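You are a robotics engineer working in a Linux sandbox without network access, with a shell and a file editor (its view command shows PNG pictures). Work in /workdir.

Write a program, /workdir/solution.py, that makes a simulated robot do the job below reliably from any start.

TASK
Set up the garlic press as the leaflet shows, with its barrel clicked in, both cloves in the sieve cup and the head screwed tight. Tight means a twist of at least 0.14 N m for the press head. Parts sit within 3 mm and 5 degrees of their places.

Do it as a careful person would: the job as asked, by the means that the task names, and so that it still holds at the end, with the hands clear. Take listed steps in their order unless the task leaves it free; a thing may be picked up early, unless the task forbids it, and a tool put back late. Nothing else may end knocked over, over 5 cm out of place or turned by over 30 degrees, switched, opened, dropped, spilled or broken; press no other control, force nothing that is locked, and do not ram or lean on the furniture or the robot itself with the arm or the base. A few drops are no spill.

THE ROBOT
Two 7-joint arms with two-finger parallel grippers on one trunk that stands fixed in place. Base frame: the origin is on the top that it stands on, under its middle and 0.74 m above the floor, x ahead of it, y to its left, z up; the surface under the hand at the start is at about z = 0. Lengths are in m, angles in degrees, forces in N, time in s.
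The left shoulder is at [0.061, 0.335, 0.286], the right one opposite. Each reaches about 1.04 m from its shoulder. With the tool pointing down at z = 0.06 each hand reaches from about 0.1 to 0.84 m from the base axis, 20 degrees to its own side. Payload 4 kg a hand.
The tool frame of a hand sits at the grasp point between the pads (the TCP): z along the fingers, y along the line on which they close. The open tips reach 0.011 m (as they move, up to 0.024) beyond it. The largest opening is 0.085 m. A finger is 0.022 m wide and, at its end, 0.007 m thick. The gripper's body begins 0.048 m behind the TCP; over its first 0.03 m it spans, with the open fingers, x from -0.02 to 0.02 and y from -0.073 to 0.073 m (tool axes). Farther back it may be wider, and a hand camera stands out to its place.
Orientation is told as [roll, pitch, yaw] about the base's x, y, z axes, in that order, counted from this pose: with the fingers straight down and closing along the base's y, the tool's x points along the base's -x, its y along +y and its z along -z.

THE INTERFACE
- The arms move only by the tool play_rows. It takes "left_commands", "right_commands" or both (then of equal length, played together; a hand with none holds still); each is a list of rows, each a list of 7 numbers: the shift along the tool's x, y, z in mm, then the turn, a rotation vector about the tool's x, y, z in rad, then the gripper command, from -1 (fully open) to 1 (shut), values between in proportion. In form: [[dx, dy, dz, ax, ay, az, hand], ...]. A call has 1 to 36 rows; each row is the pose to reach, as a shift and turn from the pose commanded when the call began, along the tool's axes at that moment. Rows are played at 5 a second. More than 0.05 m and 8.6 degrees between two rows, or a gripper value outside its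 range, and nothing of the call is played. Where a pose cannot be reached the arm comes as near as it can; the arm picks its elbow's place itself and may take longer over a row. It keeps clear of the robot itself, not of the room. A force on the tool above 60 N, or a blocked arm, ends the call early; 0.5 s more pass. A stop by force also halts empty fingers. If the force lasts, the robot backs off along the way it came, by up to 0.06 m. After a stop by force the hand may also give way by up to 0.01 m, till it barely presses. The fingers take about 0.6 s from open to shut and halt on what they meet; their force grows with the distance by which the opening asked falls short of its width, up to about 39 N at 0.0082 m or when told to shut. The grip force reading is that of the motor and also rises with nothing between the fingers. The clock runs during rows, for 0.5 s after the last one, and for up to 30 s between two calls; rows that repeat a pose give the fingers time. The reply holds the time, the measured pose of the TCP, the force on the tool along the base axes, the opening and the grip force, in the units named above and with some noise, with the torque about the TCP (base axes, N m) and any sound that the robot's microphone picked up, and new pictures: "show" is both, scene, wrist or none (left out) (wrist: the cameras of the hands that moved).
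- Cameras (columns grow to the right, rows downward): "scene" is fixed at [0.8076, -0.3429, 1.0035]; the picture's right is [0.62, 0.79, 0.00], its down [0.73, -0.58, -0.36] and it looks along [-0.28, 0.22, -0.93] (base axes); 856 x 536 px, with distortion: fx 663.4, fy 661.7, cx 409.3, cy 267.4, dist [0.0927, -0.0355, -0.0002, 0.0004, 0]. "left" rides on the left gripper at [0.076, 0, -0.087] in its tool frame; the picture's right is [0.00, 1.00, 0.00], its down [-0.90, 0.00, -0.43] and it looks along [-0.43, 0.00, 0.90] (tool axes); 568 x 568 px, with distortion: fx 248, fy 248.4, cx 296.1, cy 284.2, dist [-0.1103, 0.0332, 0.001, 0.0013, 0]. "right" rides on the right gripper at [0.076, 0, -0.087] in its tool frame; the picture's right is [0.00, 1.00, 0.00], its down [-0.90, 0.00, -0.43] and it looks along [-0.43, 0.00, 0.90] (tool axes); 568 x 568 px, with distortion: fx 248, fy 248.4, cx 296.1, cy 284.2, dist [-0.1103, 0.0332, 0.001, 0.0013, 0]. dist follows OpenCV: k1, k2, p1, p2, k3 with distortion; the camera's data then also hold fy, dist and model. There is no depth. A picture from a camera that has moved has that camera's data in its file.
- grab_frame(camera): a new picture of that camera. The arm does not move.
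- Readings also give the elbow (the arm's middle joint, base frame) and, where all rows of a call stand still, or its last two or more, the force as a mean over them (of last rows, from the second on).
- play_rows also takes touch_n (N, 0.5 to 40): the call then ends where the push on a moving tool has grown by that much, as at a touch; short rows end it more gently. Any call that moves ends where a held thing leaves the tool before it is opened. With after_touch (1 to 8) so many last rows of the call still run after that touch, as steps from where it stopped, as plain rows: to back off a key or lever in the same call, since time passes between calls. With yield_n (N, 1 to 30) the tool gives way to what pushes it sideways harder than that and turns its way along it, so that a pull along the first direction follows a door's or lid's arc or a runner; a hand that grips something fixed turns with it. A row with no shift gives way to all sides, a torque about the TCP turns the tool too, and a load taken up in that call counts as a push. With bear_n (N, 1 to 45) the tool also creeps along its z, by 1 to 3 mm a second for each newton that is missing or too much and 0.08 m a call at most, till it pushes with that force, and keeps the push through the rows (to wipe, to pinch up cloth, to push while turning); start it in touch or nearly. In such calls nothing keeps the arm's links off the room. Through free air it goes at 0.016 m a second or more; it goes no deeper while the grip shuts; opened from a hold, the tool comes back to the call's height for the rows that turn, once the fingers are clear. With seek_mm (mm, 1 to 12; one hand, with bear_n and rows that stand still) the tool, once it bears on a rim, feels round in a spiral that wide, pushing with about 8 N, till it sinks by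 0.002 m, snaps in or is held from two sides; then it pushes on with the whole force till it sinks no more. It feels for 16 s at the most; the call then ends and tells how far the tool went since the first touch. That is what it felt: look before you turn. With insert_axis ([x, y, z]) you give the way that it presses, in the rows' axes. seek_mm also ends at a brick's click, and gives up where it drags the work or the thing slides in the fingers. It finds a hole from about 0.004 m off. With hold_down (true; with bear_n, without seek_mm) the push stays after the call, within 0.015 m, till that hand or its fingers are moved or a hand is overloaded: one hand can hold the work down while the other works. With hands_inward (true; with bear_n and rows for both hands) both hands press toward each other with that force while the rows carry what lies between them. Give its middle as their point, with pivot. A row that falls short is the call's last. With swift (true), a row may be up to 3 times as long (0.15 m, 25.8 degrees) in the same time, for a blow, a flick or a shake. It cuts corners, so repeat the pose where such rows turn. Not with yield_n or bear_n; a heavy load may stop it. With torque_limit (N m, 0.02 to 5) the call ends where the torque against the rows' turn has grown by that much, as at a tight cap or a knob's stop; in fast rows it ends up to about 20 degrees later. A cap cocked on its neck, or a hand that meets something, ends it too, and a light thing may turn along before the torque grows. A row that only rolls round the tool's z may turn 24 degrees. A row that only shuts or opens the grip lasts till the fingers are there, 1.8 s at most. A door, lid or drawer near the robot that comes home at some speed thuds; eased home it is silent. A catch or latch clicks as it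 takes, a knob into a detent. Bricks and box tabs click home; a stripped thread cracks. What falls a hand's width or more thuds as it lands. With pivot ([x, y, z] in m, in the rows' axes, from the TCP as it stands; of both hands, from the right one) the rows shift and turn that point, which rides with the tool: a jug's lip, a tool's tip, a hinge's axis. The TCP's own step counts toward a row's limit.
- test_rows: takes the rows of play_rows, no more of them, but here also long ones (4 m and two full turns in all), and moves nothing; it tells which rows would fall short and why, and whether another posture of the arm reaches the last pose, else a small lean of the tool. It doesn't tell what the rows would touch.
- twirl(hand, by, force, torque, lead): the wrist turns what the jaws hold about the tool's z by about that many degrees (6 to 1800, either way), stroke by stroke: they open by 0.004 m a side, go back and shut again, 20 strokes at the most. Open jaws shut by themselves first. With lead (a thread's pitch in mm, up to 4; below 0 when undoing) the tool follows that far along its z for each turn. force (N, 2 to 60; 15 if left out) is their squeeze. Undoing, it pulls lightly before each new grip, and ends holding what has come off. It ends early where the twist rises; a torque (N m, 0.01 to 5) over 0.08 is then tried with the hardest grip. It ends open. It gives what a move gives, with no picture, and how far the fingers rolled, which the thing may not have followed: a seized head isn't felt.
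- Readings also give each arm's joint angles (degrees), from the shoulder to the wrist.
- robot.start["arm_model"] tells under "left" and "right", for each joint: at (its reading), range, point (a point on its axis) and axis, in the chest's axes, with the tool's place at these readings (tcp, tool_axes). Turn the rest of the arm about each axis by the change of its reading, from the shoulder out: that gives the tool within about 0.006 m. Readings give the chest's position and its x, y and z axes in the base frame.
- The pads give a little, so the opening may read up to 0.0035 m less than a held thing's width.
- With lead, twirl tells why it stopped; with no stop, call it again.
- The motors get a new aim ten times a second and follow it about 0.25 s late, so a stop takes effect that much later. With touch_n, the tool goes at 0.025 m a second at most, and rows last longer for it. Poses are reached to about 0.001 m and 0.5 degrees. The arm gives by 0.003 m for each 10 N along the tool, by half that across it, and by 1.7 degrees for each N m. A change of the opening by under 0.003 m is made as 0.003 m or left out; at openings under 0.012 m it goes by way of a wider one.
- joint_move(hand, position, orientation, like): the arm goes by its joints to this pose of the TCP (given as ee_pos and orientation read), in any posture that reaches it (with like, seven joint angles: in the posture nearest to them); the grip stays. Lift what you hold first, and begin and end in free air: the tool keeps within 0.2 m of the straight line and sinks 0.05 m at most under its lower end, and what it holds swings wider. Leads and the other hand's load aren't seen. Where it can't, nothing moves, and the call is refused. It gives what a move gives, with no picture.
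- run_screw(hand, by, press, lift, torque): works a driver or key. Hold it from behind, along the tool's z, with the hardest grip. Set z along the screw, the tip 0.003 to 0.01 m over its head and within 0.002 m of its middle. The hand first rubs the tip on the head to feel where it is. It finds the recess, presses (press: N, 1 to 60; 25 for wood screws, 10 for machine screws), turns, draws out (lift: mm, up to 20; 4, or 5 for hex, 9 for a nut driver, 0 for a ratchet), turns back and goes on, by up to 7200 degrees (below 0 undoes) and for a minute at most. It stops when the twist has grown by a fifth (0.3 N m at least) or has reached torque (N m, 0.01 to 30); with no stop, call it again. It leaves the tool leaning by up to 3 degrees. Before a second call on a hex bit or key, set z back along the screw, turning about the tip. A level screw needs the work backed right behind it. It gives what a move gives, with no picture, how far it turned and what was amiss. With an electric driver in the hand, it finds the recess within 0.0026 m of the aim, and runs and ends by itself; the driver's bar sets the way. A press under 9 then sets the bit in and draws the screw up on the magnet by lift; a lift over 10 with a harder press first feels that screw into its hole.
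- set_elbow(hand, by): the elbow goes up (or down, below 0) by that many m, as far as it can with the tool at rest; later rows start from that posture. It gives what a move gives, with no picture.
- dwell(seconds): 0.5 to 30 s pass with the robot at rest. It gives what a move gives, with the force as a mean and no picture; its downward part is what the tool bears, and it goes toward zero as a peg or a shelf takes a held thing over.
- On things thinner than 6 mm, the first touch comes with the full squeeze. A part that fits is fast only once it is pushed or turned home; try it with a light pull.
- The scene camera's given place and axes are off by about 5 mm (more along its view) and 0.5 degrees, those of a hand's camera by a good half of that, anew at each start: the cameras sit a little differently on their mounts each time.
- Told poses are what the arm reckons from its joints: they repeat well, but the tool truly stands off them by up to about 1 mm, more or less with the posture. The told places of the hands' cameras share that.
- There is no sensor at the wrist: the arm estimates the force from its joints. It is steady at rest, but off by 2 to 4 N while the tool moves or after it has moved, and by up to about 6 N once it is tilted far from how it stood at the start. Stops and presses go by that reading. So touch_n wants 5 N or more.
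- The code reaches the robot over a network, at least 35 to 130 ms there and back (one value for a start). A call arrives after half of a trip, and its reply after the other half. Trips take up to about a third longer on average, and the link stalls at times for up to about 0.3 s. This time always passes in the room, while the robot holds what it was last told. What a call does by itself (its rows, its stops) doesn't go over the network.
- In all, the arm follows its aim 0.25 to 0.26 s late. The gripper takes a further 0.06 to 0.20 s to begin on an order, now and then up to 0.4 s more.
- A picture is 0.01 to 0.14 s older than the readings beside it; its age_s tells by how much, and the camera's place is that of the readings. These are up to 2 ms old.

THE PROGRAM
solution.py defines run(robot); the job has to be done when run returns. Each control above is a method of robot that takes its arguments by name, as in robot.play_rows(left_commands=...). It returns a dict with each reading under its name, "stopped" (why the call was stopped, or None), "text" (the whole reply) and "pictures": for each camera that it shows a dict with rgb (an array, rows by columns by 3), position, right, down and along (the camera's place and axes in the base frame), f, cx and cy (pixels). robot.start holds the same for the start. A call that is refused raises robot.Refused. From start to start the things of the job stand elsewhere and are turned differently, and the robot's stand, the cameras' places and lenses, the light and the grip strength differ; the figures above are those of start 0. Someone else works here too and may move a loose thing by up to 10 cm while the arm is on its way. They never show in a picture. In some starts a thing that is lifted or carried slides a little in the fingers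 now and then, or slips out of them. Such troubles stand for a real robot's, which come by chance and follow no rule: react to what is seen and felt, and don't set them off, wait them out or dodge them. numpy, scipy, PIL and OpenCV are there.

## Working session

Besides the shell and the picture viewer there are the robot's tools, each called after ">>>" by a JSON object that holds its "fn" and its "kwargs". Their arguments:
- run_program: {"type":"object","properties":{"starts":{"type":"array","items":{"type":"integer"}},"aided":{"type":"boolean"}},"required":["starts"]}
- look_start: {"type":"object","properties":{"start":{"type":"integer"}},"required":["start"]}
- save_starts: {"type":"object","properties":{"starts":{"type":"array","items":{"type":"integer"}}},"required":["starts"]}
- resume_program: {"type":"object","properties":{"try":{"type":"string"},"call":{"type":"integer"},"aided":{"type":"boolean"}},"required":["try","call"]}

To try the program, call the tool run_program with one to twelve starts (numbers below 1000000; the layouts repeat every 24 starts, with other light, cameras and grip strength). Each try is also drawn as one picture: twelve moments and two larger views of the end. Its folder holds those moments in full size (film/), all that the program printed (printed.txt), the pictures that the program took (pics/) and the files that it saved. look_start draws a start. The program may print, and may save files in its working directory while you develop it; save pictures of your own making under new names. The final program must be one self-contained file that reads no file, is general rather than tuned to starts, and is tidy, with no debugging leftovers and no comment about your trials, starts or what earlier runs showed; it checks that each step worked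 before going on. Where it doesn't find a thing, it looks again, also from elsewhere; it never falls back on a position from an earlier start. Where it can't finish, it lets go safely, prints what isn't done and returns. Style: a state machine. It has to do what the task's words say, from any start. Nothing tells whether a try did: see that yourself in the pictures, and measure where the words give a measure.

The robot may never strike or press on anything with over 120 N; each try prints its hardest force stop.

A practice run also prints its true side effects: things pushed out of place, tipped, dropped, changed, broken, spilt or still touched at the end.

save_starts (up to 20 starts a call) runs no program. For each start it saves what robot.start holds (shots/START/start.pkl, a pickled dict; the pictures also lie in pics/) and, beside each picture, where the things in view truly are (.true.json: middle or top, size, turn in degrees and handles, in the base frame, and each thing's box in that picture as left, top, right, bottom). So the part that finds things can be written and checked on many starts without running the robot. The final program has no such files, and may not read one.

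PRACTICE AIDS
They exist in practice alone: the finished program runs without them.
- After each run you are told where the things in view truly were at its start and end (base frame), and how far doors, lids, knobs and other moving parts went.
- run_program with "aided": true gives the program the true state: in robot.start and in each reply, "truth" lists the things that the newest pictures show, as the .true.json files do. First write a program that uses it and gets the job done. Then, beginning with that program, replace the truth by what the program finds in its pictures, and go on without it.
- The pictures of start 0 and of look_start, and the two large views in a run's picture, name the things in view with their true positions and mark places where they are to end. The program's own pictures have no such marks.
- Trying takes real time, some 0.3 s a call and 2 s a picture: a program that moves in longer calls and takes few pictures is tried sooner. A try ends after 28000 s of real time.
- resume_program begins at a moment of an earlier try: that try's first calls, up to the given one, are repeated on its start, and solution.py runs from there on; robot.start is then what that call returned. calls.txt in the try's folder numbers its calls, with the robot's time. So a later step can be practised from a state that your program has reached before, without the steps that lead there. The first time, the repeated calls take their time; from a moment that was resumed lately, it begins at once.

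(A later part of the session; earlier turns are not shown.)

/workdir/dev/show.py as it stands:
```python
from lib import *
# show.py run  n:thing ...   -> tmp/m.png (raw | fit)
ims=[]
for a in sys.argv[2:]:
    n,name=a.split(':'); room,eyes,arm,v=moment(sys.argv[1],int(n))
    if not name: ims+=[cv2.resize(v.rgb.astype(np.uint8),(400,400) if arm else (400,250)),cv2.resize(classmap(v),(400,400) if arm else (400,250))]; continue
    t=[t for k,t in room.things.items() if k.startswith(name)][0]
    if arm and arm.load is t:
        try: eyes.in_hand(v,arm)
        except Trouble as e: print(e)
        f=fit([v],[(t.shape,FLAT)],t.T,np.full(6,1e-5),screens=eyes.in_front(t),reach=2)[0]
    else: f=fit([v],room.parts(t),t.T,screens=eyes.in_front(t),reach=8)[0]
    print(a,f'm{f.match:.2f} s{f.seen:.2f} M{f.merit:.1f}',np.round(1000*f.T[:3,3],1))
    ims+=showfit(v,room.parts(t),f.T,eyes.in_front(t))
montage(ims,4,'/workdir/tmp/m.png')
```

```bash
cd /workdir && cat src/g_plans.py; cat dev/devtail.py; cat dev/lg.sh; cat dev/build.py
```

```text
# ----------------------------------------------------------------------------
# Grips, and plans to take a part to its seat
# ----------------------------------------------------------------------------

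# For each part, the height of its origin over the table: where it first meets the press,
# where the fingers let it go, and where it ends.
Seat = namedtuple("Seat", "entry release home spins")
ANY_SPIN, BOTH_WAYS = np.arange(0, 360, 15), np.array([0, 180])
SEATS = {"catch cup": Seat(0.021, 0.015, 0.015, ANY_SPIN), "yoke": Seat(0.093, 0.075, 0.075, BOTH_WAYS),
         "barrel": Seat(0.080, 0.058, 0.058, ANY_SPIN), "sieve cup": Seat(0.116, 0.088, 0.061, ANY_SPIN),
         "clove": Seat(0.123, 0.122, 0.070, ANY_SPIN), "head": Seat(0.116, 0.109, 0.105, BOTH_WAYS)}

# `at` is the tool's pose in the part's frame, good under each of the `spins` about the part's z.
Grip = namedtuple("Grip", "at width opening spins seats cost")


def make_grip(kind, tip, tilt, width, spins, seats, cost=0.0, spare=16, turned=FLAT):
    """A grip with the middle of the fingertips at `tip` (mm), leaning about the closing line."""
    at = backed(shift(*np.array(tip) / 1000) @ turned @ turn(1, tilt) @ TOOL_DOWN, finger_reach(width / 1000))
    opening = min(width + spare, 85)
    points = np.vstack([hand_points(round(width + 3))] + [hand_points(round(opening)) - back * UP for back in (0, 0.015)])
    clear = distances(SHAPES[kind], FLAT, apply(turn(2, spins) @ at, points)).min(1) > 0.0002
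    return Grip(at, width / 1000, opening / 1000, np.array(spins)[clear], seats, cost + 0.5 * bool(tilt) + (tilt / 90) ** 2)


def round_grips(kind, width, level, tilts, seats_up_to=-1, cost=0.0):
    """Grips across a round part; the pads reach down (from below: up) to the level."""
    for tilt in tilts:
        sine = math.sin(math.radians(tilt))
        tip = (-8 * sine, 0, level + 11 * abs(sine) * (1 if abs(tilt) <= 90 else -1))
        yield make_grip(kind, tip, tilt, width, ANY_SPIN, abs(tilt) <= seats_up_to, cost)


@lru_cache(None)
def grips(kind):
    above, below = np.arange(-90, 91, 15), np.r_[105:181:15, -165:-104:15]
    if kind == "catch cup":
        found = [*round_grips(kind, 53, 13, above, 30), *round_grips(kind, 53, 28, below)]
    elif kind == "sieve cup":
        found = [*round_grips(kind, 40, 30, above, 45), *round_grips(kind, 40, 20, below)]
    elif kind == "barrel":
        found = [*round_grips(kind, 46.6, 27.5, above, 0), *round_grips(kind, 58, 35, below)]
    elif kind == "head":
        found = [make_grip(kind, (0, 0, 4.8), 0, 54, BOTH_WAYS, True),
                 *round_grips(kind, 25.2, 16.5, (45, 60, 75, 90, -60, -75, -90)),
                 *round_grips(kind, 54, 17, below, cost=0.5), *round_grips(kind, 54, -3, (75, 90, -75, -90), cost=0.5)]
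    elif kind == "yoke":
        found = []
        for tilt in range(-60, 61, 15):
            sine, cosine = math.sin(math.radians(tilt)), math.cos(math.radians(tilt))
            along, level = -11 * np.sign(tilt) * cosine, -3.5 + 11 * abs(sine)
            found.append(make_grip(kind, (along, 0, level), tilt, 72, BOTH_WAYS, abs(tilt) <= 30))
            for end in (1, -1):
                found.append(make_grip(kind, (54 * end + along, 0, level), tilt, 32, BOTH_WAYS, abs(tilt) <= 15, 1.5))
                found.append(make_grip(kind, (48 * end, along / 2, level), tilt, 52, BOTH_WAYS, False, 1.7, turned=turn(2, 90)))
    else:
        found = [make_grip(kind, (-3, 0, level + 6 * abs(math.sin(math.radians(tilt)))), tilt, 14.5, BOTH_WAYS, True,
                           cost + (abs(about) + abs(roll)) / 20, 9, turn(2, about) @ turn(0, roll))
                 for level, cost in ((-5, 0.0), (-3, 1.0), (-1, 2.5)) for tilt in (0, 15, -15, 30, -30)
                 for about, roll in ((0, 0), (20, 0), (-20, 0), (0, 20), (0, -20), (0, 35), (0, -35))]
    return [grip for grip in found if len(grip.spins)]


def jaw_points(grip):
    """Points on the gripper both open and closed on the part."""
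    closed = tool_points(grip.width)
    return np.vstack([tool_points(grip.opening), closed[closed[:, 2] > 0.005]])


def over_table(shape, grip, side):
    """Whether the hand keeps off the table when the part rests on it with its axis at that lean."""
    tool = shape.resting(turn(1, side), (0, 0)) @ grip.at
    return lean(tool) > 95 and apply(tool, jaw_points(grip))[:, 2].min() > 0.0005


def upright_leans(kind):
    """The leans at which a part may be let go and then stands upright."""
    return (0, -15, 15, -30, 30) if kind == "head" else (0,)


def seating_grips(kind):
    return [grip for grip in grips(kind) if grip.seats]


@lru_cache(None)
def standing_grips(kind):
    """The grips with which a part can be stood on the table."""
    return [grip for grip in grips(kind) if any(over_table(SHAPES[kind], grip, side) for side in upright_leans(kind))]


def settled(shape, T):
    """How a part ends up that is let go on the table at a pose: from a small lean it tips upright."""
    R = pose(T[:3, :3])
    if lean(R) < 45:
        R = twist(np.r_[0, 0, 0, math.radians(lean(R)) * unit(np.cross(R[:3, 2], UP))]) @ R
    return shape.resting(R, apply(T, shape.middle[None])[0])


# `hold` is the part's pose in the tool frame; `target` is where the part is to be put.
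Pick = namedtuple("Pick", "cost arm grip hold hover")
Place = namedtuple("Place", "cost target hover seats")


class Planner:
    """Chooses an arm and a grip, and where to put a part down if it needs another grip."""

    APPROACH = 0.09
    LIFT = 0.035

    def __init__(self, room):
        self.room = room
        self.failed = []        # tool poses of picks that went wrong

    def picks(self, arm, part, allowed):
        """For each grip the best way for an arm to take the part with it, the best first."""
        room, tools, costs, used, served = self.room, [], [], [], set()
        for grip in allowed:
            poses = part.T @ turn(2, grip.spins) @ grip.at
            poses = poses[(lean(poses) > 95) & (np.abs(poses[:, 2, 1]) < 0.72)]
            gaps = room.tool_gaps(poses, jaw_points(grip), (part,)) if len(poses) else np.zeros(0)
            for T, clearance in zip(poses[gaps > 0.0005], gaps[gaps > 0.0005]):
                tools.append(T)
                used.append(grip)
                costs.append(grip.cost + ((180 - lean(T)) / 60) ** 2 + 6 * T[2, 1] ** 2 + max(0, 1 - clearance / 0.008)
                             + sum(1.5 for F in self.failed if np.abs(F - T).max() < 0.05))
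        for cost, number, q in room.postures(arm, np.array(tools), arm.q, np.array(costs), (part,)) if tools else ():
            T, grip = tools[number], used[number]
            if id(grip) in served:
                continue
            way = arm.chain.follow(q, backed(T, self.APPROACH))
            if (room.is_clear(arm, way, tool_points(grip.opening), 0.0, (part,))
                    and room.is_clear(arm, arm.chain.follow(q, raised(T, self.LIFT)), tool_points(grip.width), 0.0, (part,))):
                served.add(id(grip))
                yield Pick(cost, arm, grip, inv(T) @ part.T, way[-1])

    def places(self, part, pick, targets, costs, rise, seats):
        """Those of the targets that the arm can lower the held part to from `rise` above, the best first."""
        room, arm, grip, tools = self.room, pick.arm, pick.grip, targets @ inv(pick.hold)
        gaps = room.tool_gaps(tools, jaw_points(grip), (part,))
        good = np.flatnonzero(gaps > 0.0003)
        costs = costs + np.maximum(0, 1 - gaps / 0.008) + 0.5 * (tools[:, 2, 0] < -0.3)
        for cost, number, q in room.postures(arm, tools[good], pick.hover, costs[good], (part,)) if len(good) else ():
            T = tools[good[number]]
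            way = arm.chain.follow(q, raised(T, rise))
            if (room.is_clear(arm, way, tool_points(grip.width), 0.0, (part,))
                    and room.is_clear(arm, arm.chain.follow(q, backed(T, 0.06)), tool_points(grip.opening), 0.0, (part,))
                    and (not seats or part.kind not in ("barrel", "head") or self.can_spin(arm, part, q))):
                yield Place(cost, targets[good[number]], way[-1], seats)

    def can_spin(self, arm, part, q):
        """Whether the wrist is free to turn as far as this part needs."""
        T, points, wound = arm.chain.forward(q[None])[0][0], tool_points(WIDE), arm.chain.wound(q)
        turns = (150 - wound, -110 - wound) if part.kind == "head" else (math.copysign(70, -wound),)
        return all(self.room.is_clear(arm, arm.chain.follow(q, *(T @ turn(2, np.linspace(0, by, 5)))),
                                      points[points[:, 2] < 0], 0.0, (part,)) for by in turns)

    def at_seat(self, part, pick):
        seat = SEATS[part.kind]
        targets = self.room.things["stand"].T @ shift(z=seat.release) @ turn(2, seat.spins)
        rise = max(seat.entry, 0.09) + 0.025 - seat.release
        return next(self.places(part, pick, targets, np.zeros(len(targets)), rise, True), None)

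    def on_table(self, part, pick, attitudes, then=None):
        """A free spot to put the part down at in one of the attitudes, given with their costs,
        and where it can be taken again with one of the grips `then`."""
        spots = self.room.free_spots(part)
        for R, extra in attitudes if spots else ():
            poses = np.array([part.shape.resting(turn(2, yaw) @ R, spot) for spot, _ in spots for yaw in ANY_SPIN])
            costs = np.repeat([cost + extra for _, cost in spots], len(ANY_SPIN))
            for place in islice(self.places(part, pick, poses, costs, self.LIFT, False), 0, 40, 4):
                if then is None or self.can_take(part, settled(part.shape, place.target), then):
                    return place
        return None

    def can_take(self, part, T, allowed):
        """Whether an arm could take the part with one of these grips if it were at T."""
        now, part.T = part.T, T
        possible = any(next(self.picks(arm, part, allowed), None) for arm in self.room.arms)
        part.T = now
        return possible

    def leaning(self, part, pick, sides):
        """The attitudes, with their costs, in which the held part leans that far about the closing line."""
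        closing = turn(2, 90 - heading(inv(pick.hold)[:3, 1]))
        return [(turn(1, side) @ closing, abs(side) / 10) for side in sides if over_table(part.shape, pick.grip, side)]

    def upright(self, part, pick):
        return self.on_table(part, pick, self.leaning(part, pick, upright_leans(part.kind)), seating_grips(part.kind))

    def lying(self, part, pick):
        side = lean(RESTS[part.kind][1][0])
        attitudes = [(pose(part.T[:3, :3]), 0.0)] if 45 < lean(part.T) < 135 else self.leaning(part, pick, (side, -side))
        return self.on_table(part, pick, attitudes, standing_grips(part.kind))

    def outlook(self, arm, point, distance, slant=0, unlike=()):
        """A posture in which the arm's camera sees a point from about that far and at about that
        slant from above, with the hand turned unlike in the given poses; and its cost."""
        room, points = self.room, tool_points(arm.opening)
        turns = np.array([turn(2, yaw) @ turn(1, pitch) @ TOOL_DOWN
                          for yaw in ANY_SPIN for pitch in (-10, 5, -25, 20, -40, 35, 50, 65)])
        sight = turn(1, -12)[:3, 2]
        tools = np.vstack([shift(*point) @ turns @ shift(*(-far * sight - arm.mount[:3, 3]))
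                           for far in (distance, distance + 0.06)])
        eyes = (tools @ arm.mount)[:, :3, 3]
        costs = ((np.degrees(np.arccos(unit(eyes - point)[:, 2])) - slant) / 25) ** 2 + np.repeat([0, 1], len(turns))
        for T in unlike:
            costs += 6 * np.maximum(0, tools[:, :3, 1] @ T[:3, 1])
        screens = [(shape, T, 0.03) for shape, T, _ in room.screens()[:-2]]
        good = np.flatnonzero(room.tool_gaps(tools, points) > 0.025)
        for cost, number, q in room.postures(arm, tools[good], arm.q, costs[good]):
            if not hidden(point[None], eyes[good[number]], screens)[0]:
                return cost, q
        return np.inf, None

    def plan(self, part, extra):
        """The pick and the place: at the seat if that can be done, else upright on a handy spot,
        else lying there; a seated part is only taken hold of. `extra` is each arm's added cost."""
        if part.seated:
            picks = [pick for arm in self.room.arms for pick in self.picks(arm, part, seating_grips(part.kind))]
            return min(picks, key=lambda pick: pick.cost + extra[pick.arm], default=None), None
        steps = [(self.at_seat, seating_grips(part.kind)), (self.upright, standing_grips(part.kind))]
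        if lean(part.T) > 45:
            steps.append((self.lying, grips(part.kind)))
        for place_for, allowed in steps:
            best = (np.inf, None, None)
            for arm in sorted(self.room.arms, key=extra.get):
                for pick in islice(self.picks(arm, part, allowed), 8):
                    if pick.cost + extra[arm] + 0.5 > best[0]:
                        break
                    place = place_for(part, pick)
                    if place and pick.cost + place.cost + extra[arm] < best[0]:
                        best = pick.cost + place.cost + extra[arm], pick, place
            if best[1]:
                return best[1:]
        return None, None


# ======== development only ========
import pickle as _pickle, time as _time, traceback as _tb
_LOG = open("log.txt", "w")
_CALLS = []
_S = dict(n=0, t=0.0, job=None, truth={})
np.set_printoptions(precision=4, suppress=True, linewidth=200)
def _log(*a):
    print(f"[{_S['n']:3d} {_S['t']:6.1f}]", *a, file=_LOG, flush=True)
def _p(T):
    return f"({1000*T[0,3]:.1f},{1000*T[1,3]:.1f},{1000*T[2,3]:.1f}) lean{lean(T):.1f} yaw{heading(T[:3,0] if lean(T) < 45 else T[:3,2]):.1f}"
_NAMES={'press stand':'stand','steel catch cup':'catch cup','press yoke':'yoke','steel sieve cup':'sieve cup','brass barrel':'barrel','press head':'head','leaflet':'leaflet','white saucer':'saucer','plump garlic clove':'clove'}
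def _err(thing, T=None):
    T = thing.T if T is None else T
    c = apply(T, thing.shape.middle[None])[0]
    ts = [t for t in _S['truth'] if _NAMES.get(t['name']) == thing.kind]
    if not ts: return ''
    t = min(ts, key=lambda t: np.linalg.norm(c - t['centre']))
    return f"  ERR{np.round(1000*(c-t['centre']),1)} true tilt{t['tilt']} yaw{t['yaw']}"
class _Robot:
    def __init__(s, robot):
        s.r, s.start, s.Refused = robot, _RESUME['start'] if _RESUME else robot.start, robot.Refused
        _CALLS.append(('start', {}, s.strip(s.start)))
    def strip(s, r):
        r = dict(r); r['pictures'] = {k: {a: b for a, b in v.items() if a != 'rgb'} for k, v in r.get('pictures', {}).items()}
        return r
    def __getattr__(s, name):
        def f(**kw):
            try: r = getattr(s.r, name)(**kw)
            except s.Refused as e:
                _CALLS.append((name, kw, str(e))); _log('   REFUSED', name, e); raise
            _S['n'] += 1; _S['t'] = r.get('t', _S['t']); _CALLS.append((name, kw, s.strip(r)))
            if name == 'grab_frame':
                _S['truth'] = r.get('truth', []); _log('   pic', kw['camera'])
            else:
                side = kw.get('hand') or ('left' if 'left_commands' in kw else 'right')
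                more = {k: v for k, v in kw.items() if k not in ('left_commands', 'right_commands', 'hand', 'position', 'orientation', 'like')}
                heard = [l for l in r['text'].splitlines() if 'heard' in l or 'out of reach' in l or name == 'twirl' and not l.startswith(('left', 'right', 'chest', 't:'))]
                _log('   ', name[:5], side[0], len(kw.get(side + '_commands', [])), more or '', np.round(np.array(r[side + '_ee_pos']) * 1000, 1).tolist(), r[side + '_orientation'], 'F', r[side + '_force'], 'Mz', r[side + '_moment'][2],
                     'w', r[side + '_gripper_width'], r[side + '_gripper_force'], 'q7', r[side + '_joint angles'][6], (r['stopped'] or '')[:60], *heard)
            return r
        return f
def _wrap(cls, name, after=None, before=None):
    old = getattr(cls, name)
    def f(self, *a, **k):
        b = before(self, *a, **k) if before else None
        r = old(self, *a, **k)
        try:
            if after: after(self, r, b, *a, **k)
        except Exception as e: _log('LOGERR', name, repr(e))
        return r
    setattr(cls, name, f)
_SNAPS = []
_RESUME = None
def _freeze(job, state):
    def plain(x):
        if isinstance(x, Arm): return ('@arm', x.side)
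        if isinstance(x, Thing): return ('@thing', x.name)
        if isinstance(x, tuple) and hasattr(x, '_fields'): return ('@nt', type(x).__name__, [plain(v) for v in x])
        if isinstance(x, Counter): return ('@counter', [(plain(k), v) for k, v in x.items()])
        if isinstance(x, Exception): return str(x)
        if isinstance(x, list): return [plain(v) for v in x]
        return x
    def fields(o, skip): return {k: plain(v) for k, v in o.__dict__.items() if k not in skip}
    return (_S['n'], state, _pickle.dumps(dict(
        job=fields(job, ('robot', 'arms', 'room', 'eyes', 'planner', 'things', 'stand')), planner=fields(job.planner, ('room',)),
        arms=[fields(a, ('robot', 'ear', 'chain')) for a in job.arms], things={k: fields(t, ('shape',)) for k, t in job.things.items()})))
def _thaw(job, blob):
    d = _pickle.loads(blob)
    def live(x):
        if isinstance(x, tuple) and x and isinstance(x[0], str):
            if x[0] == '@arm': return next(a for a in job.arms if a.side == x[1])
            if x[0] == '@thing': return job.things[x[1]]
            if x[0] == '@nt': return globals()[x[1]](*[live(v) for v in x[2]])
            if x[0] == '@counter': return Counter({live(k): v for k, v in x[1]})
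        return [live(v) for v in x] if isinstance(x, list) else x
    for o, f in [(job, d['job']), (job.planner, d['planner']), *zip(job.arms, d['arms']), *((job.things[k], f) for k, f in d['things'].items())]:
        o.__dict__.update({k: live(v) for k, v in f.items()})
def _state(name):
    old = getattr(Job, name)
    def f(self):
        _log('STATE', name.upper(), self.part.name if self.part else ''); _SNAPS.append(_freeze(self, name))
        try: return old(self)
        except Trouble as t:
            _log('TROUBLE', name, repr(t)); print(f"{_S['n']}:{name}: {t}"); raise
    setattr(Job, name, f)
for _s in State:
    if _s is not State.DONE: _state(_s.name.lower())
_old_fit = fit
def fit(views, parts, T, *a, **k):
    r = _old_fit(views, parts, T, *a, **k); _S['fit'] = r[0]; _S.setdefault('fits', []).append(r[0])
    if len(views) > 1: _S['multi'] = r[0]
    return r
def _f(f): return f"m{f.match:.2f} s{f.seen:.2f} M{f.merit:.1f}"
def _clear(*a, **k): _S['fits'] = []
_wrap(Eyes, 'follow', lambda s, r, b, v, t: _S['fits'] and (r is False or t is _S['job'].part or t.kind == 'stand') and _log('      follow', t.name, r, _f(_S['fit']), _p(_S['fit'].T), f'd{1000*t.doubt:.1f}', _err(t, _S['fit'].T)), _clear)
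_wrap(Eyes, 'search', lambda s, r, b, v, w, *a: [_log('      search', t.name, 'LOST' if t.lost else ''.join(_f(f) for f in _S['fits'] if f.T is t.T) + ' ' + _p(t.T) + _err(t)) for t in w], _clear)
_wrap(Eyes, 'in_hand', lambda s, r, b, v, arm, **k: _S['fits'] and _log('      in_hand', r, _f(max(_S['fits'][:-1], key=lambda f: f.merit)), _f(_S['fits'][-1]), 'vs nominal', np.round(untwist(arm.hold @ inv(_S['job'].pick.hold)) * [1000, 1000, 1000, 57.3, 57.3, 57.3], 1), _p(arm.load.T), _err(arm.load)), _clear)
_wrap(Eyes, 'calibrate', lambda s, r, b, arm, v: _log('      calibrated', np.round(untwist(inv(b) @ arm.mount) * [1000, 1000, 1000, 57.3, 57.3, 57.3], 2), _f(_S['multi'])), lambda s, arm, v: (_clear(), arm.mount)[1])
_wrap(Eyes, 'garlic', lambda s, r, b, v: _log('      garlic', round(float(r), 3)))
_wrap(Eyes, 'measure', lambda s, r, b, v, t: _log('      measure', t.name, [_f(f) + ' ' + _p(inv(t.T) @ f.T) for f in _S['fits']], _err(t)), _clear)
_wrap(Planner, 'plan', lambda s, r, b, part, e: r[1] and _log('      plan', r[0].arm.side, f"w{1000*r[0].grip.width:.0f} a{180-lean(r[0].grip.at):.0f} tilt{180-lean(part.T@inv(r[0].hold)):.0f} c{r[0].cost:.1f}+{r[1].cost:.1f}", 'SEAT' if r[1].seats else 'STAGE', _p(r[1].target)))
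_LOOKS = {}
def _snap(eyes, view, b, arm=None):
    _LOOKS[_S['n']] = dict(order=len(_LOOKS), side=arm.side if arm else 'scene', T=view.T.copy(), error=view.error, truth=_S['truth'],
        arms=[dict(T=a.T, q=a.q, opening=a.opening, mount=a.mount, calibrated=a.calibrated, load=a.load and a.load.name, hold=a.hold) for a in eyes.room.arms],
        things={k: dict(T=t.T, doubt=t.doubt, lost=t.lost, seated=t.seated) for k, t in eyes.room.things.items()})
_wrap(Eyes, 'look', _snap)
def run(robot):
    t0 = _time.process_time(); w0 = _time.time()
    try:
        job = _S['job'] = Job(_Robot(robot))
        if _RESUME:
            _S['n'] = _RESUME['n']; _thaw(job, _RESUME['blob']); _CALLS.extend([None] * _S['n'])
            if 'experiment' in globals(): experiment(job)
            else: job.run(State[_RESUME['state'].upper()])
        else: job.run()
    except Exception:
        _log(_tb.format_exc()); print(_tb.format_exc()[-500:])
    finally:
        _pickle.dump(_CALLS, open('calls.pkl', 'wb')); _pickle.dump(_LOOKS, open('looks.pkl', 'wb')); _pickle.dump(_SNAPS, open('snaps.pkl', 'wb'))
        print(f"calls {_S['n']} robot {_S['t']:.0f}s cpu {_time.process_time()-t0:.0f}s wall {_time.time()-w0:.0f}s")
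#!/bin/bash
# lg.sh run from to [regex to drop]
f=$(ls -d /workdir/runs/$(printf %03d ${1%%_*})_start$( [[ $1 == *_* ]] && echo ${1##*_} || echo '*' ) | head -1)/log.txt
awk -v a=$2 -v b=$3 '{n=substr($0,2,index($0,"]")-2); split(n,x," "); if (x[1]+0>=a && x[1]+0<=b) print}' $f | grep -vE "${4:-XXXX}" | sed -E 's/^\[ *([0-9]+) +[0-9.]+\] +/\1 /; s/, /,/g; s/ true tilt/ tt/' | cut -c1-210
# build.py [final] | [resume RUN CALL [STATE] [experiment.py]]
import glob,sys,pickle
a=sys.argv[1:]
s=''.join(open(f).read() for f in sorted(glob.glob('/workdir/src/*.py')))
if a[:1]!=['final']:
    s+=open('/workdir/dev/devtail.py').read()
if a[:1]==['resume']:
    r=a[1].split('_'); d=glob.glob(f'/workdir/runs/{int(r[0]):03d}_start{r[1] if len(r)>1 else "*"}')[0]; n=int(a[2])
    want=[x for x in a[3:] if not x.endswith('.py')]
    start=pickle.load(open(d+'/calls.pkl','rb'))[0][2]
    try: snap=[x for x in pickle.load(open(d+'/snaps.pkl','rb')) if x[0]==n and (not want or x[1]==want[0])][0]
    except FileNotFoundError:
        L=pickle.load(open(d+'/looks.pkl','rb'))[n]
        for x in L['arms']: x['asked']=x['opening']
        snap=(n,'next',pickle.dumps(dict(job={},planner={},arms=L['arms'],things=L['things'])))
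    s+=f"\n_RESUME = _pickle.loads({pickle.dumps(dict(start=start,n=n,state=snap[1],blob=snap[2]))!r})\n"
    for x in a[3:]:
        if x.endswith('.py'): s+=open(x).read()
    print('resume',d.split('/')[-1],n,snap[1])
open('/workdir/solution.py','w').write(s); compile(s,'s','exec'); print(len(s.splitlines()),'lines')
```

>>> {"fn": "run_program", "kwargs": {"starts": [2,5,6,15], "aided": true}}

```text
start 2: the program ran to its end; ended at 519 s after 287 calls; force stops 0; side effects: none; picture: runs/029_start2/film.png
truly, at the start (base frame, m): press stand middle [0.195, -0.042, 0.044], turned 104.0 degrees; steel catch cup middle [0.265, 0.144, 0.016], turned -180.0 degrees; press yoke middle [0.33, -0.304, 0.005], turned -22.0 degrees; steel sieve cup middle [0.104, -0.245, 0.022], turned -38.0 degrees; plump garlic clove middle [0.184, 0.279, 0.011], turned -96.0 degrees; plump garlic clove middle [0.184, 0.241, 0.011], turned -80.0 degrees; brass barrel middle [0.022, -0.16, 0.029], turned 32.0 degrees; press head middle [0.153, -0.449, 0.027], turned -164.0 degrees; leaflet middle [0.514, 0.024, 0.133], turned -77.0 degrees; white saucer middle [0.183, 0.258, 0.008], turned -89.0 degrees
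truly, at the end (base frame, m): press stand middle [0.195, -0.042, 0.044], turned 104.0 degrees; steel catch cup middle [0.195, -0.042, 0.031], turned 120.0 degrees; press yoke middle [0.195, -0.042, 0.075], turned -76.0 degrees; steel sieve cup middle [0.194, -0.041, 0.083], turned -2.0 degrees; plump garlic clove middle [0.184, 0.279, 0.011], turned -96.0 degrees; plump garlic clove middle [0.184, 0.241, 0.011], turned -80.0 degrees; brass barrel middle [0.195, -0.042, 0.087], turned 104.0 degrees; press head middle [0.153, -0.449, 0.027], turned -164.0 degrees
118:approach: the sieve cup or a neighbour has moved
147:approach: the sieve cup or a neighbour has moved
164:fit: the stand isn't seen under the hand
174:inspect: the sieve cup isn't where it was seen
192:fit: the stand isn't seen under the hand
215:fit: the stand isn't seen under the hand
237:fit: the stand isn't seen under the hand
260:fit: the stand isn't seen under the hand
283:fit: the stand isn't seen under the hand
Not done: the sieve cup is not in place; the first clove is not in place; the second clove is not in place; the head is not in place; the head is not tight. Last trouble: the stand isn't seen under the hand
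calls 287 robot 519s cpu 137s wall 574s

start 5: the program ran to its end; ended at 314 s after 152 calls; force stops 0; side effects: none; picture: runs/029_start5/film.png
truly, at the start (base frame, m): press stand middle [0.222, 0.026, 0.044], turned 177.0 degrees; steel catch cup middle [0.152, 0.143, 0.016], turned 122.0 degrees; press yoke middle [0.249, -0.129, 0.005], turned -77.0 degrees; steel sieve cup middle [0.292, -0.324, 0.022], turned 117.0 degrees; plump garlic clove middle [0.191, 0.289, 0.011], turned -82.0 degrees; plump garlic clove middle [0.201, 0.252, 0.011], turned -66.0 degrees; brass barrel middle [0.133, -0.093, 0.029], turned 110.0 degrees; press head middle [0.223, -0.43, 0.027], turned -99.0 degrees; leaflet middle [0.494, -0.088, 0.133], turned -98.0 degrees; white saucer middle [0.196, 0.269, 0.008], turned -75.0 degrees
truly, at the end (base frame, m): press stand middle [0.222, 0.026, 0.044], turned 177.0 degrees; steel catch cup middle [0.222, 0.026, 0.031], turned 75.0 degrees; press yoke middle [0.222, 0.026, 0.075], turned 177.0 degrees; steel sieve cup middle [0.267, -0.276, 0.02], turned 29.0 degrees; plump garlic clove middle [0.191, 0.289, 0.011], turned -82.0 degrees; brass barrel middle [0.222, 0.026, 0.087], turned 119.0 degrees; press head middle [0.223, -0.43, 0.027], turned -99.0 degrees; leaflet middle [0.494, -0.088, 0.133], turned -98.0 degrees
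51:carry: the yoke slipped out of the fingers
99:approach: the barrel isn't seen before the hand
147:grasp: the sieve cup slipped out of the fingers
                ~~~~~~~~~~~~~~~~~~^^^^^^^^^^^^^^^^^^
  File "solution.py", line 653, in supports
    for height, T, half in self.platforms(thing)]
                           ~~~~~~~~~~~~~~^^^^^^^
  File "solution.py", line 647, in platforms
    found += [(0.015, stand.T, (0.085, 0.055))] + [(0.08, yoke.T, (0.07, 0.035))] * yoke.seated
                                                  ~~~~~~~~~~~~~~~~~~~~~~~~~~~~~~~~^~~~~~~~~~~~~
TypeError: can't multiply sequence by non-int of type 'numpy.bool'

calls 152 robot 314s cpu 90s wall 351s

start 6: the program ran to its end; ended at 288 s after 71 calls; force stops 0; side effects: none; picture: runs/029_start6/film.png
truly, at the start (base frame, m): press stand middle [0.484, -0.093, 0.044], turned 178.0 degrees; steel catch cup middle [0.258, -0.028, 0.016], turned 120.0 degrees; press yoke middle [0.884, -0.081, 0.005], turned 64.0 degrees; steel sieve cup middle [0.673, -0.269, 0.022], turned -6.0 degrees; plump garlic clove middle [0.227, -0.172, 0.011], turned 9.0 degrees; plump garlic clove middle [0.263, -0.161, 0.011], turned 25.0 degrees; brass barrel middle [0.542, -0.298, 0.029], turned -41.0 degrees; press head middle [0.708, -0.14, 0.027], turned 123.0 degrees; leaflet middle [0.472, 0.19, 0.133], turned -12.0 degrees; white saucer middle [0.247, -0.166, 0.008], turned 17.0 degrees
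truly, at the end (base frame, m): press stand middle [0.484, -0.093, 0.044], turned 178.0 degrees; steel catch cup middle [0.484, -0.093, 0.031], turned 133.0 degrees; press yoke middle [0.884, -0.081, 0.005], turned 64.0 degrees; steel sieve cup middle [0.673, -0.269, 0.022], turned -6.0 degrees; plump garlic clove middle [0.227, -0.172, 0.011], turned 9.0 degrees; plump garlic clove middle [0.263, -0.161, 0.011], turned 25.0 degrees; brass barrel middle [0.542, -0.298, 0.029], turned -41.0 degrees; press head middle [0.708, -0.14, 0.027], turned 123.0 degrees
55:inspect: no free way for the right arm
57:inspect: no free way for the right arm
58:inspect: no free way for the right arm
59:inspect: no free way for the right arm
60:inspect: no free way for the right arm
61:inspect: no free way for the right arm
62:inspect: no free way for the right arm
63:inspect: no free way for the right arm
64:inspect: no free way for the right arm
65:inspect: no free way for the right arm
66:inspect: no free way for the right arm
67:inspect: no free way for the right arm
68:inspect: no free way for the right arm
69:inspect: no free way for the right arm
70:inspect: no free way for the right arm
Not done: the yoke is not in place; the barrel is not in place; the sieve cup is not in place; the first clove is not in place; the second clove is not in place; the head is not in place; the barrel is not clicked in; the head is not tight. Last trouble: no free way for the right arm
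calls 71 robot 288s cpu 159s wall 350s

start 15: the program ran to its end; ended at 491 s after 258 calls; force stops 0; side effects: none; picture: runs/029_start15/film.png
truly, at the start (base frame, m): press stand middle [0.431, -0.162, 0.044], turned -96.0 degrees; steel catch cup middle [0.557, -0.065, 0.016], turned -16.0 degrees; press yoke middle [0.696, -0.074, 0.005], turned -162.0 degrees; steel sieve cup middle [0.633, -0.18, 0.022], turned -102.0 degrees; plump garlic clove middle [0.262, -0.108, 0.011], turned -1.0 degrees; plump garlic clove middle [0.3, -0.104, 0.011], turned 15.0 degrees; brass barrel middle [0.77, -0.311, 0.029], turned 179.0 degrees; press head middle [0.719, -0.214, 0.027], turned 65.0 degrees; white saucer middle [0.282, -0.106, 0.008], turned 6.0 degrees; leaflet middle [0.588, 0.213, 0.133], turned -5.0 degrees
truly, at the end (base frame, m): press stand middle [0.431, -0.162, 0.044], turned -96.0 degrees; steel catch cup middle [0.431, -0.162, 0.031], turned -38.0 degrees; press yoke middle [0.431, -0.162, 0.075], turned -95.0 degrees; plump garlic clove middle [0.437, -0.169, 0.07], turned -32.0 degrees; plump garlic clove middle [0.424, -0.158, 0.07], turned -24.0 degrees; brass barrel middle [0.431, -0.162, 0.087], turned 143.0 degrees; press head middle [0.431, -0.162, 0.14], turned -94.0 degrees
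16:inspect: the catch cup isn't where it was seen
27:approach: the catch cup or a neighbour has moved
The garlic press is set up.
calls 258 robot 491s cpu 124s wall 597s
```

```bash
cd /workdir; dev/lg.sh 29_2 108 175 'play_|pic' | cut -c1-190
```

```text
108 joint r 0  [159.6,-35.1,164.4] [0.1,5.0,165.2] F [1.4,-1.5,0.1] Mz 0.13 w 0.0853 0.1 q7 -96.1 
110 joint r 0  [203.9,-6.7,164.5] [0.1,5.0,75.1] F [0.1,-0.7,-0.8] Mz 0.01 w 0.0853 0.0 q7 -155.8 
111 follow stand True m0.69 s1.00 M6.9 (195.2,-42.5,0.0) lean0.0 yaw104.1 d1.2   ERR[ 0.2 -0.5  0. ] tt0 yaw104.0
111 follow sieve cup True m0.50 s1.00 M3.3 (103.8,-244.8,0.0) lean0.0 yaw0.0 d1.0   ERR[-0.2  0.2  0. ] tt0 yaw-38.0
111 follow stand True m0.71 s1.00 M7.1 (195.3,-41.6,0.0) lean0.0 yaw104.0 d1.0   ERR[0.3 0.4 0. ] tt0 yaw104.0
111 follow sieve cup True m0.63 s1.00 M4.9 (103.6,-245.5,0.0) lean0.0 yaw0.0 d1.0   ERR[-0.4 -0.5  0. ] tt0 yaw-38.0
111 follow stand True m0.70 s1.00 M7.0 (195.1,-41.6,0.0) lean0.0 yaw104.0 d1.0   ERR[0.1 0.4 0. ] tt0 yaw104.0
111 follow sieve cup True m0.50 s1.00 M3.2 (103.2,-244.8,0.0) lean0.0 yaw0.0 d1.0   ERR[-0.8  0.2  0. ] tt0 yaw-38.0
111 follow stand True m0.68 s1.00 M6.6 (195.3,-41.6,0.0) lean0.0 yaw104.0 d1.0   ERR[0.3 0.4 0. ] tt0 yaw104.0
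111 calibrated [ 1.76  0.7   1.79 -0.06  0.28 -0.06] m0.69 s1.00 M30.6
111 STATE NEXT sieve cup
111 STATE INSPECT sieve cup
112 joint r 0  [166.8,-135.3,125.2] [0.7,29.3,63.6] F [1.7,0.6,0.6] Mz -0.09 w 0.0853 0.0 q7 -151.9 
113 joint r 0  [154.6,-161.4,110.8] [-0.2,34.9,59.9] F [-0.3,0.2,1.0] Mz 0.08 w 0.0853 0.0 q7 -149.6 
114 follow stand None m0.77 s0.14 M1.0 (197.2,-40.6,0.0) lean0.0 yaw104.2 d1.0   ERR[2.2 1.4 0. ] tt0 yaw104.0
114 search sieve cup m0.49 s1.00 M2.2 (105.6,-244.0,44.0) lean180.0 yaw0.0  ERR[1.6 1.  0. ] tt0 yaw-38.0
114 STATE PLAN sieve cup
114 plan right w40 a120 tilt60 c4.4+11.8 STAGE (319.1,-231.0,20.0) lean90.0 yaw150.0
114 STATE APPROACH sieve cup
115 joint r 0  [193.3,-220.9,90.1] [-0.1,60.1,14.9] F [-4.0,-1.6,1.1] Mz -0.16 w 0.0853 0.1 q7 -155.2 
118 follow stand None m0.81 s0.07 M0.5 (196.2,-41.5,0.0) lean0.0 yaw103.8 d1.0   ERR[1.2 0.5 0. ] tt0 yaw104.0
118 follow sieve cup False m0.37 s1.00 M1.1 (102.8,-245.5,44.0) lean180.0 yaw0.0 d0.9   ERR[-1.2 -0.5  0. ] tt0 yaw-38.0
118 search sieve cup m0.50 s1.00 M3.4 (104.1,-245.4,0.0) lean0.0 yaw-0.0  ERR[ 0.1 -0.4  0. ] tt0 yaw-38.0
118 TROUBLE approach Trouble('the sieve cup or a neighbour has moved')
118 STATE RECOVER sieve cup
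120 STATE NEXT sieve cup
120 STATE INSPECT sieve cup
121 joint r 0  [188.9,-196.9,111.3] [0.0,35.0,30.1] F [-1.2,-2.5,1.4] Mz -0.21 w 0.0853 0.0 q7 -153.7 
122 follow stand None m0.50 s0.12 M0.4 (196.5,-42.1,0.0) lean0.0 yaw104.1 d1.0   ERR[ 1.5 -0.1  0. ] tt0 yaw104.0
122 search sieve cup m0.58 s1.00 M3.0 (105.9,-244.3,44.0) lean180.0 yaw0.0  ERR[1.9 0.7 0. ] tt0 yaw-38.0
122 STATE PLAN sieve cup
122 plan right w40 a135 tilt45 c4.5+11.8 STAGE (239.1,-251.0,20.0) lean90.0 yaw150.0
122 STATE APPROACH sieve cup
123 joint r 0  [158.8,-192.3,111.5] [-0.3,45.0,45.0] F [-1.9,-0.8,-0.3] Mz 0.08 w 0.0853 0.1 q7 -152.3 
126 follow stand None m0.79 s0.03 M0.2 (195.7,-40.6,0.0) lean0.0 yaw104.6 d1.0   ERR[0.7 1.4 0. ] tt0 yaw104.0
126 follow sieve cup True m0.63 s1.00 M3.4 (105.7,-244.2,44.0) lean180.0 yaw0.0 d0.9   ERR[1.7 0.8 0. ] tt0 yaw-38.0
128 follow stand None m0.00 s0.00 M0.0 (195.3,-41.6,0.0) lean0.0 yaw104.0 d1.0   ERR[0.3 0.4 0. ] tt0 yaw104.0
128 follow sieve cup True m0.60 s1.00 M3.3 (105.5,-244.0,44.0) lean180.0 yaw0.0 d0.6   ERR[1.5 1.  0. ] tt0 yaw-38.0
128 STATE GRASP sieve cup
132 STATE CARRY sieve cup
133 joint r 0  [165.2,-242.5,151.1] [47.7,-11.2,103.7] F [-4.0,1.2,-1.6] Mz 0.1 w 0.04 50.6 q7 -76.7 
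134 joint r 0  [242.3,-252.8,65.0] [0.0,-44.9,149.8] F [-2.3,-0.5,0.5] Mz -0.16 w 0.04 50.8 q7 -22.7 
134 STATE SET_DOWN sieve cup
135 in_hand True m0.67 s0.83 M2.4 m0.55 s0.81 M1.6 vs nominal [-0.1  0.   1.6 -0.   1.8 -0. ] (238.2,-250.4,53.4) lean91.9 yaw149.8   ERR[-0.8  0.6 -0.3] tt90 yaw60.0
135 follow stand True m0.53 s0.72 M3.1 (196.3,-41.3,0.0) lean0.0 yaw104.3 d1.0   ERR[1.3 0.7 0. ] tt0 yaw104.0
135 follow saucer False m0.29 s0.96 M0.4 (187.4,248.9,-0.0) lean0.0 yaw0.1 d2.7 
135 search saucer LOST
137 STATE RELEASE sieve cup
139 STATE NEXT sieve cup
139 STATE INSPECT sieve cup
140 joint r 0  [246.7,-247.2,149.3] [-0.1,-25.1,165.2] F [0.0,-3.2,-1.2] Mz -0.25 w 0.0561 0.0 q7 -15.6 
141 follow stand True m0.62 s1.00 M5.5 (195.7,-42.6,0.0) lean0.0 yaw104.8 d1.0   ERR[ 0.7 -0.6  0. ] tt0 yaw104.0
141 search sieve cup m0.64 s1.00 M4.9 (202.9,-227.4,20.0) lean90.0 yaw-30.3  ERR[ 0.9 -0.5  0. ] tt90 yaw60.0
141 STATE PLAN sieve cup
141 plan right w40 a45 tilt45 c1.8+2.3 SEAT (195.3,-41.6,88.0) lean0.0 yaw149.0
141 STATE APPROACH sieve cup
142 joint r 0  [304.1,-286.8,94.1] [-0.1,-45.2,150.0] F [-0.2,-0.8,2.5] Mz -0.24 w 0.0561 0.1 q7 -8.5 
145 follow stand True m0.46 s0.59 M2.0 (196.4,-42.8,0.0) lean0.0 yaw104.7 d1.0   ERR[ 1.4 -0.8  0. ] tt0 yaw104.0
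145 follow sieve cup True m0.58 s1.00 M4.7 (203.6,-227.9,20.0) lean90.0 yaw-30.2 d1.2   ERR[ 1.6 -0.9  0. ] tt90 yaw60.0
147 follow stand None m0.47 s0.24 M0.8 (197.3,-43.1,0.0) lean0.0 yaw104.4 d1.0   ERR[ 2.3 -1.1  0. ] tt0 yaw104.0
147 follow sieve cup False m0.63 s1.00 M5.6 (203.1,-226.8,20.0) lean90.0 yaw-30.3 d1.2   ERR[1.1 0.1 0. ] tt90 yaw60.0
147 search sieve cup m0.74 s1.00 M4.6 (237.0,-246.6,20.0) lean90.0 yaw149.9  ERR[-3.   2.5  0. ] tt90 yaw60.0
147 TROUBLE approach Trouble('the sieve cup or a neighbour has moved')
147 STATE RECOVER sieve cup
149 STATE NEXT sieve cup
149 STATE INSPECT sieve cup
150 joint r 0  [246.0,-235.7,150.0] [-0.1,-24.9,-179.9] F [-0.2,-0.3,-0.6] Mz -0.17 w 0.0849 0.0 q7 -11.3 
151 follow stand True m0.66 s0.91 M5.6 (196.7,-42.0,0.0) lean0.0 yaw104.0 d1.0   ERR[ 1.7 -0.   0. ] tt0 yaw104.0
151 search sieve cup m0.65 s1.00 M5.2 (203.4,-227.1,20.0) lean90.0 yaw-30.4  ERR[ 1.4 -0.2  0. ] tt90 yaw60.0
151 STATE PLAN sieve cup
151 plan right w40 a45 tilt45 c3.3+2.3 SEAT (195.3,-41.6,88.0) lean0.0 yaw149.0
151 STATE APPROACH sieve cup
152 joint r 0  [305.2,-287.2,94.3] [0.1,-45.0,149.4] F [-0.9,0.5,0.7] Mz 0.1 w 0.0849 0.0 q7 -8.8 
155 follow stand True m0.46 s0.58 M2.0 (196.8,-42.9,0.0) lean0.0 yaw104.5 d1.0   ERR[ 1.8 -0.9  0. ] tt0 yaw104.0
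155 follow sieve cup True m0.59 s1.00 M4.8 (203.7,-227.7,20.0) lean90.0 yaw-29.8 d1.2   ERR[ 1.7 -0.6  0. ] tt90 yaw60.0
157 follow stand None m0.47 s0.25 M0.8 (196.9,-42.7,0.0) lean0.0 yaw104.5 d1.0   ERR[ 1.9 -0.7  0. ] tt0 yaw104.0
157 follow sieve cup True m0.64 s1.00 M5.8 (203.0,-226.8,20.0) lean90.0 yaw-29.9 d1.2   ERR[1.1 0.2 0. ] tt90 yaw60.0
157 STATE GRASP sieve cup
161 STATE CARRY sieve cup
162 joint r 0  [230.2,-82.8,207.6] [-29.7,35.0,-76.9] F [-2.0,-0.6,0.2] Mz -0.35 w 0.0403 50.6 q7 104.5 
163 joint r 0  [203.7,-46.7,194.3] [0.0,44.9,-31.0] F [-2.3,-0.6,-0.5] Mz -0.32 w 0.0403 50.1 q7 135.1 
163 STATE FIT sieve cup
164 in_hand True m0.74 s0.83 M4.9 m0.75 s0.84 M5.0 vs nominal [-0.2  0.  -0.3  0.   0.3  0. ] (194.9,-41.4,140.5) lean0.2 yaw149.0   ERR[-0.  -0.4  0.5] tt2 yaw-122.0
164 follow stand None m0.74 s0.24 M1.8 (195.0,-43.2,0.0) lean0.0 yaw104.1 d1.0   ERR[ 0.  -1.2  0. ] tt0 yaw104.0
164 TROUBLE fit Trouble("the stand isn't seen under the hand")
164 STATE RECOVER sieve cup
165 STATE CARRY sieve cup
166 joint r 0  [269.7,-222.5,163.8] [0.0,44.7,-14.8] F [-2.9,1.4,1.1] Mz -0.01 w 0.0403 50.8 q7 139.9 
167 joint r 0  [269.7,-222.1,88.8] [0.0,44.7,-14.8] F [-2.3,-0.8,-0.3] Mz -0.15 w 0.0403 50.8 q7 141.2 
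167 STATE SET_DOWN sieve cup
168 in_hand True m0.78 s0.83 M5.4 m0.80 s0.84 M5.5 vs nominal [-0.2  0.  -0.3  0.   0.3  0. ] (259.9,-219.5,35.0) lean0.0 yaw165.2   ERR[-0.1 -0.5  1. ] tt2 yaw-105.0
168 follow stand True m0.72 s0.87 M5.7 (195.8,-42.3,0.0) lean0.0 yaw104.2 d1.0   ERR[ 0.8 -0.3  0. ] tt0 yaw104.0
170 STATE RELEASE sieve cup
172 STATE NEXT sieve cup
172 STATE INSPECT sieve cup
173 joint r 0  [346.1,-269.3,111.1] [0.2,35.1,-30.1] F [-2.6,0.0,-0.3] Mz -0.28 w 0.0561 0.0 q7 148.8 
174 follow stand True m0.68 s0.80 M5.1 (196.1,-42.2,0.0) lean0.0 yaw104.5 d1.0   ERR[ 1.1 -0.2  0. ] tt0 yaw104.0
174 search sieve cup LOST
174 TROUBLE inspect Trouble("the sieve cup isn't where it was seen")
174 STATE RECOVER sieve cup
175 STATE NEXT sieve cup
175 STATE SEARCH sieve cup
```

```bash
cd /workdir && dev/lg.sh 29_6 44 58 'XXX' | cut -c1-190; python dev/show.py 29_2 164:stand 118:"sieve cup" 147:"sieve cup" 174:"sieve cup"
```

```text
44 joint l 0  [762.4,-83.2,144.3] [0.2,34.9,180.0] F [-0.6,-1.3,0.4] Mz -0.09 w 0.0848 0.1 q7 -43.0 
45 pic left
45 follow stand None m0.00 s0.00 M0.0 (484.2,-93.7,0.0) lean0.0 yaw-2.2 d1.0   ERR[ 0.2 -0.7  0. ] tt0 yaw178.0
45 search yoke m0.91 s1.00 M5.2 (885.0,-81.3,5.0) lean0.0 yaw63.3  ERR[ 1.  -0.3  0. ] tt0 yaw64.0
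45 STATE PLAN yoke
45 plan right w72 a45 tilt45 c3.5+5.0 STAGE (280.0,0.0,5.0) lean0.0 yaw165.0
46 joint l 0  [641.8,195.4,452.3] [11.6,22.1,-149.2] F [-0.4,0.2,0.1] Mz -0.01 w 0.0848 0.1 q7 -42.6 
47 joint l 0  [297.0,328.8,603.9] [14.2,14.7,-135.3] F [-0.4,-1.2,1.0] Mz -0.16 w 0.0848 0.1 q7 -43.0 
48 joint r 0  [500.2,-122.4,204.0] [0.0,4.9,-60.1] F [0.2,1.8,1.1] Mz 0.02 w 0.0851 0.1 q7 98.7 
49 pic right
49 follow stand True m0.71 s1.00 M5.9 (484.9,-89.4,0.0) lean0.0 yaw-2.0 d1.0   ERR[0.9 3.6 0. ] tt0 yaw178.0
49 follow yoke True m0.92 s0.68 M3.2 (892.3,-77.9,5.0) lean0.0 yaw64.0 d1.2   ERR[8.3 3.1 0. ] tt0 yaw64.0
50 joint r 0  [439.6,-93.2,104.4] [0.2,5.1,-179.9] F [1.8,-0.9,-0.4] Mz 0.02 w 0.0851 0.0 q7 -37.4 
51 pic right
52 joint r 0  [484.0,-56.0,163.9] [0.0,4.9,89.9] F [-1.5,-1.7,-1.5] Mz -0.03 w 0.0851 0.0 q7 -126.5 
53 pic right
54 joint r 0  [498.5,-86.2,113.0] [0.0,-10.2,30.1] F [0.4,1.7,-0.4] Mz -0.01 w 0.0851 0.0 q7 -157.4 
55 pic right
55 follow stand True m0.77 s1.00 M6.7 (484.1,-92.5,0.0) lean0.0 yaw-2.2 d1.2   ERR[0.1 0.5 0. ] tt0 yaw178.0
55 follow yoke True m0.82 s0.57 M2.2 (886.9,-82.7,5.0) lean0.0 yaw63.5 d1.2   ERR[ 2.9 -1.7  0. ] tt0 yaw64.0
55 follow stand True m0.86 s1.00 M7.7 (483.9,-92.6,0.0) lean0.0 yaw-2.3 d0.8   ERR[-0.1  0.4  0. ] tt0 yaw178.0
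55 follow yoke None m0.00 s0.00 M0.0 (885.0,-81.3,5.0) lean0.0 yaw63.3 d1.2   ERR[ 1.  -0.3  0. ] tt0 yaw64.0
55 follow stand True m0.83 s1.00 M7.3 (483.8,-92.6,0.0) lean0.0 yaw-2.2 d1.0   ERR[-0.2  0.4  0. ] tt0 yaw178.0
55 follow yoke None m0.00 s0.00 M0.0 (885.0,-81.3,5.0) lean0.0 yaw63.3 d1.2   ERR[ 1.  -0.3  0. ] tt0 yaw64.0
55 follow stand True m0.79 s1.00 M7.1 (483.9,-92.6,0.0) lean0.0 yaw-2.3 d0.8   ERR[-0.1  0.4  0. ] tt0 yaw178.0
55 follow yoke None m0.96 s0.17 M0.7 (886.9,-83.5,5.0) lean0.0 yaw63.4 d1.2   ERR[ 2.9 -2.5  0. ] tt0 yaw64.0
55 calibrated [-2.7   2.61  3.36  0.35 -0.03  0.23] m0.82 s1.00 M34.8
55 STATE NEXT yoke
55 STATE INSPECT yoke
55 TROUBLE inspect Trouble('no free way for the right arm')
55 STATE RECOVER yoke
56 play_ r 3  [494.1,-88.4,142.5] [0.0,-10.2,30.2] F [0.1,0.5,-1.1] Mz -0.03 w 0.0851 0.0 q7 -159.1 
57 play_ r 3  [494.0,-88.4,142.2] [0.0,-10.2,30.2] F [0.2,0.3,-1.1] Mz -0.04 w 0.0851 0.1 q7 -159.1 
57 STATE NEXT yoke
57 STATE INSPECT yoke
57 TROUBLE inspect Trouble('no free way for the right arm')
57 STATE RECOVER yoke
58 play_ r 3  [494.0,-88.4,142.3] [0.0,-10.2,30.2] F [0.3,0.5,-1.1] Mz -0.02 w 0.0851 0.0 q7 -159.1 
58 STATE NEXT yoke
58 STATE INSPECT yoke
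58 TROUBLE inspect Trouble('no free way for the right arm')
58 STATE RECOVER yoke
164:stand m0.73 s0.24 M1.7 [195.  -43.2   0. ]
118:sieve cup m0.37 s1.00 M1.1 [ 102.8 -245.5   44. ]
147:sieve cup m0.62 s1.00 M5.5 [ 203.2 -226.8   20. ]
174:sieve cup m0.47 s1.00 M3.2 [ 261.1 -220.     0. ]
```

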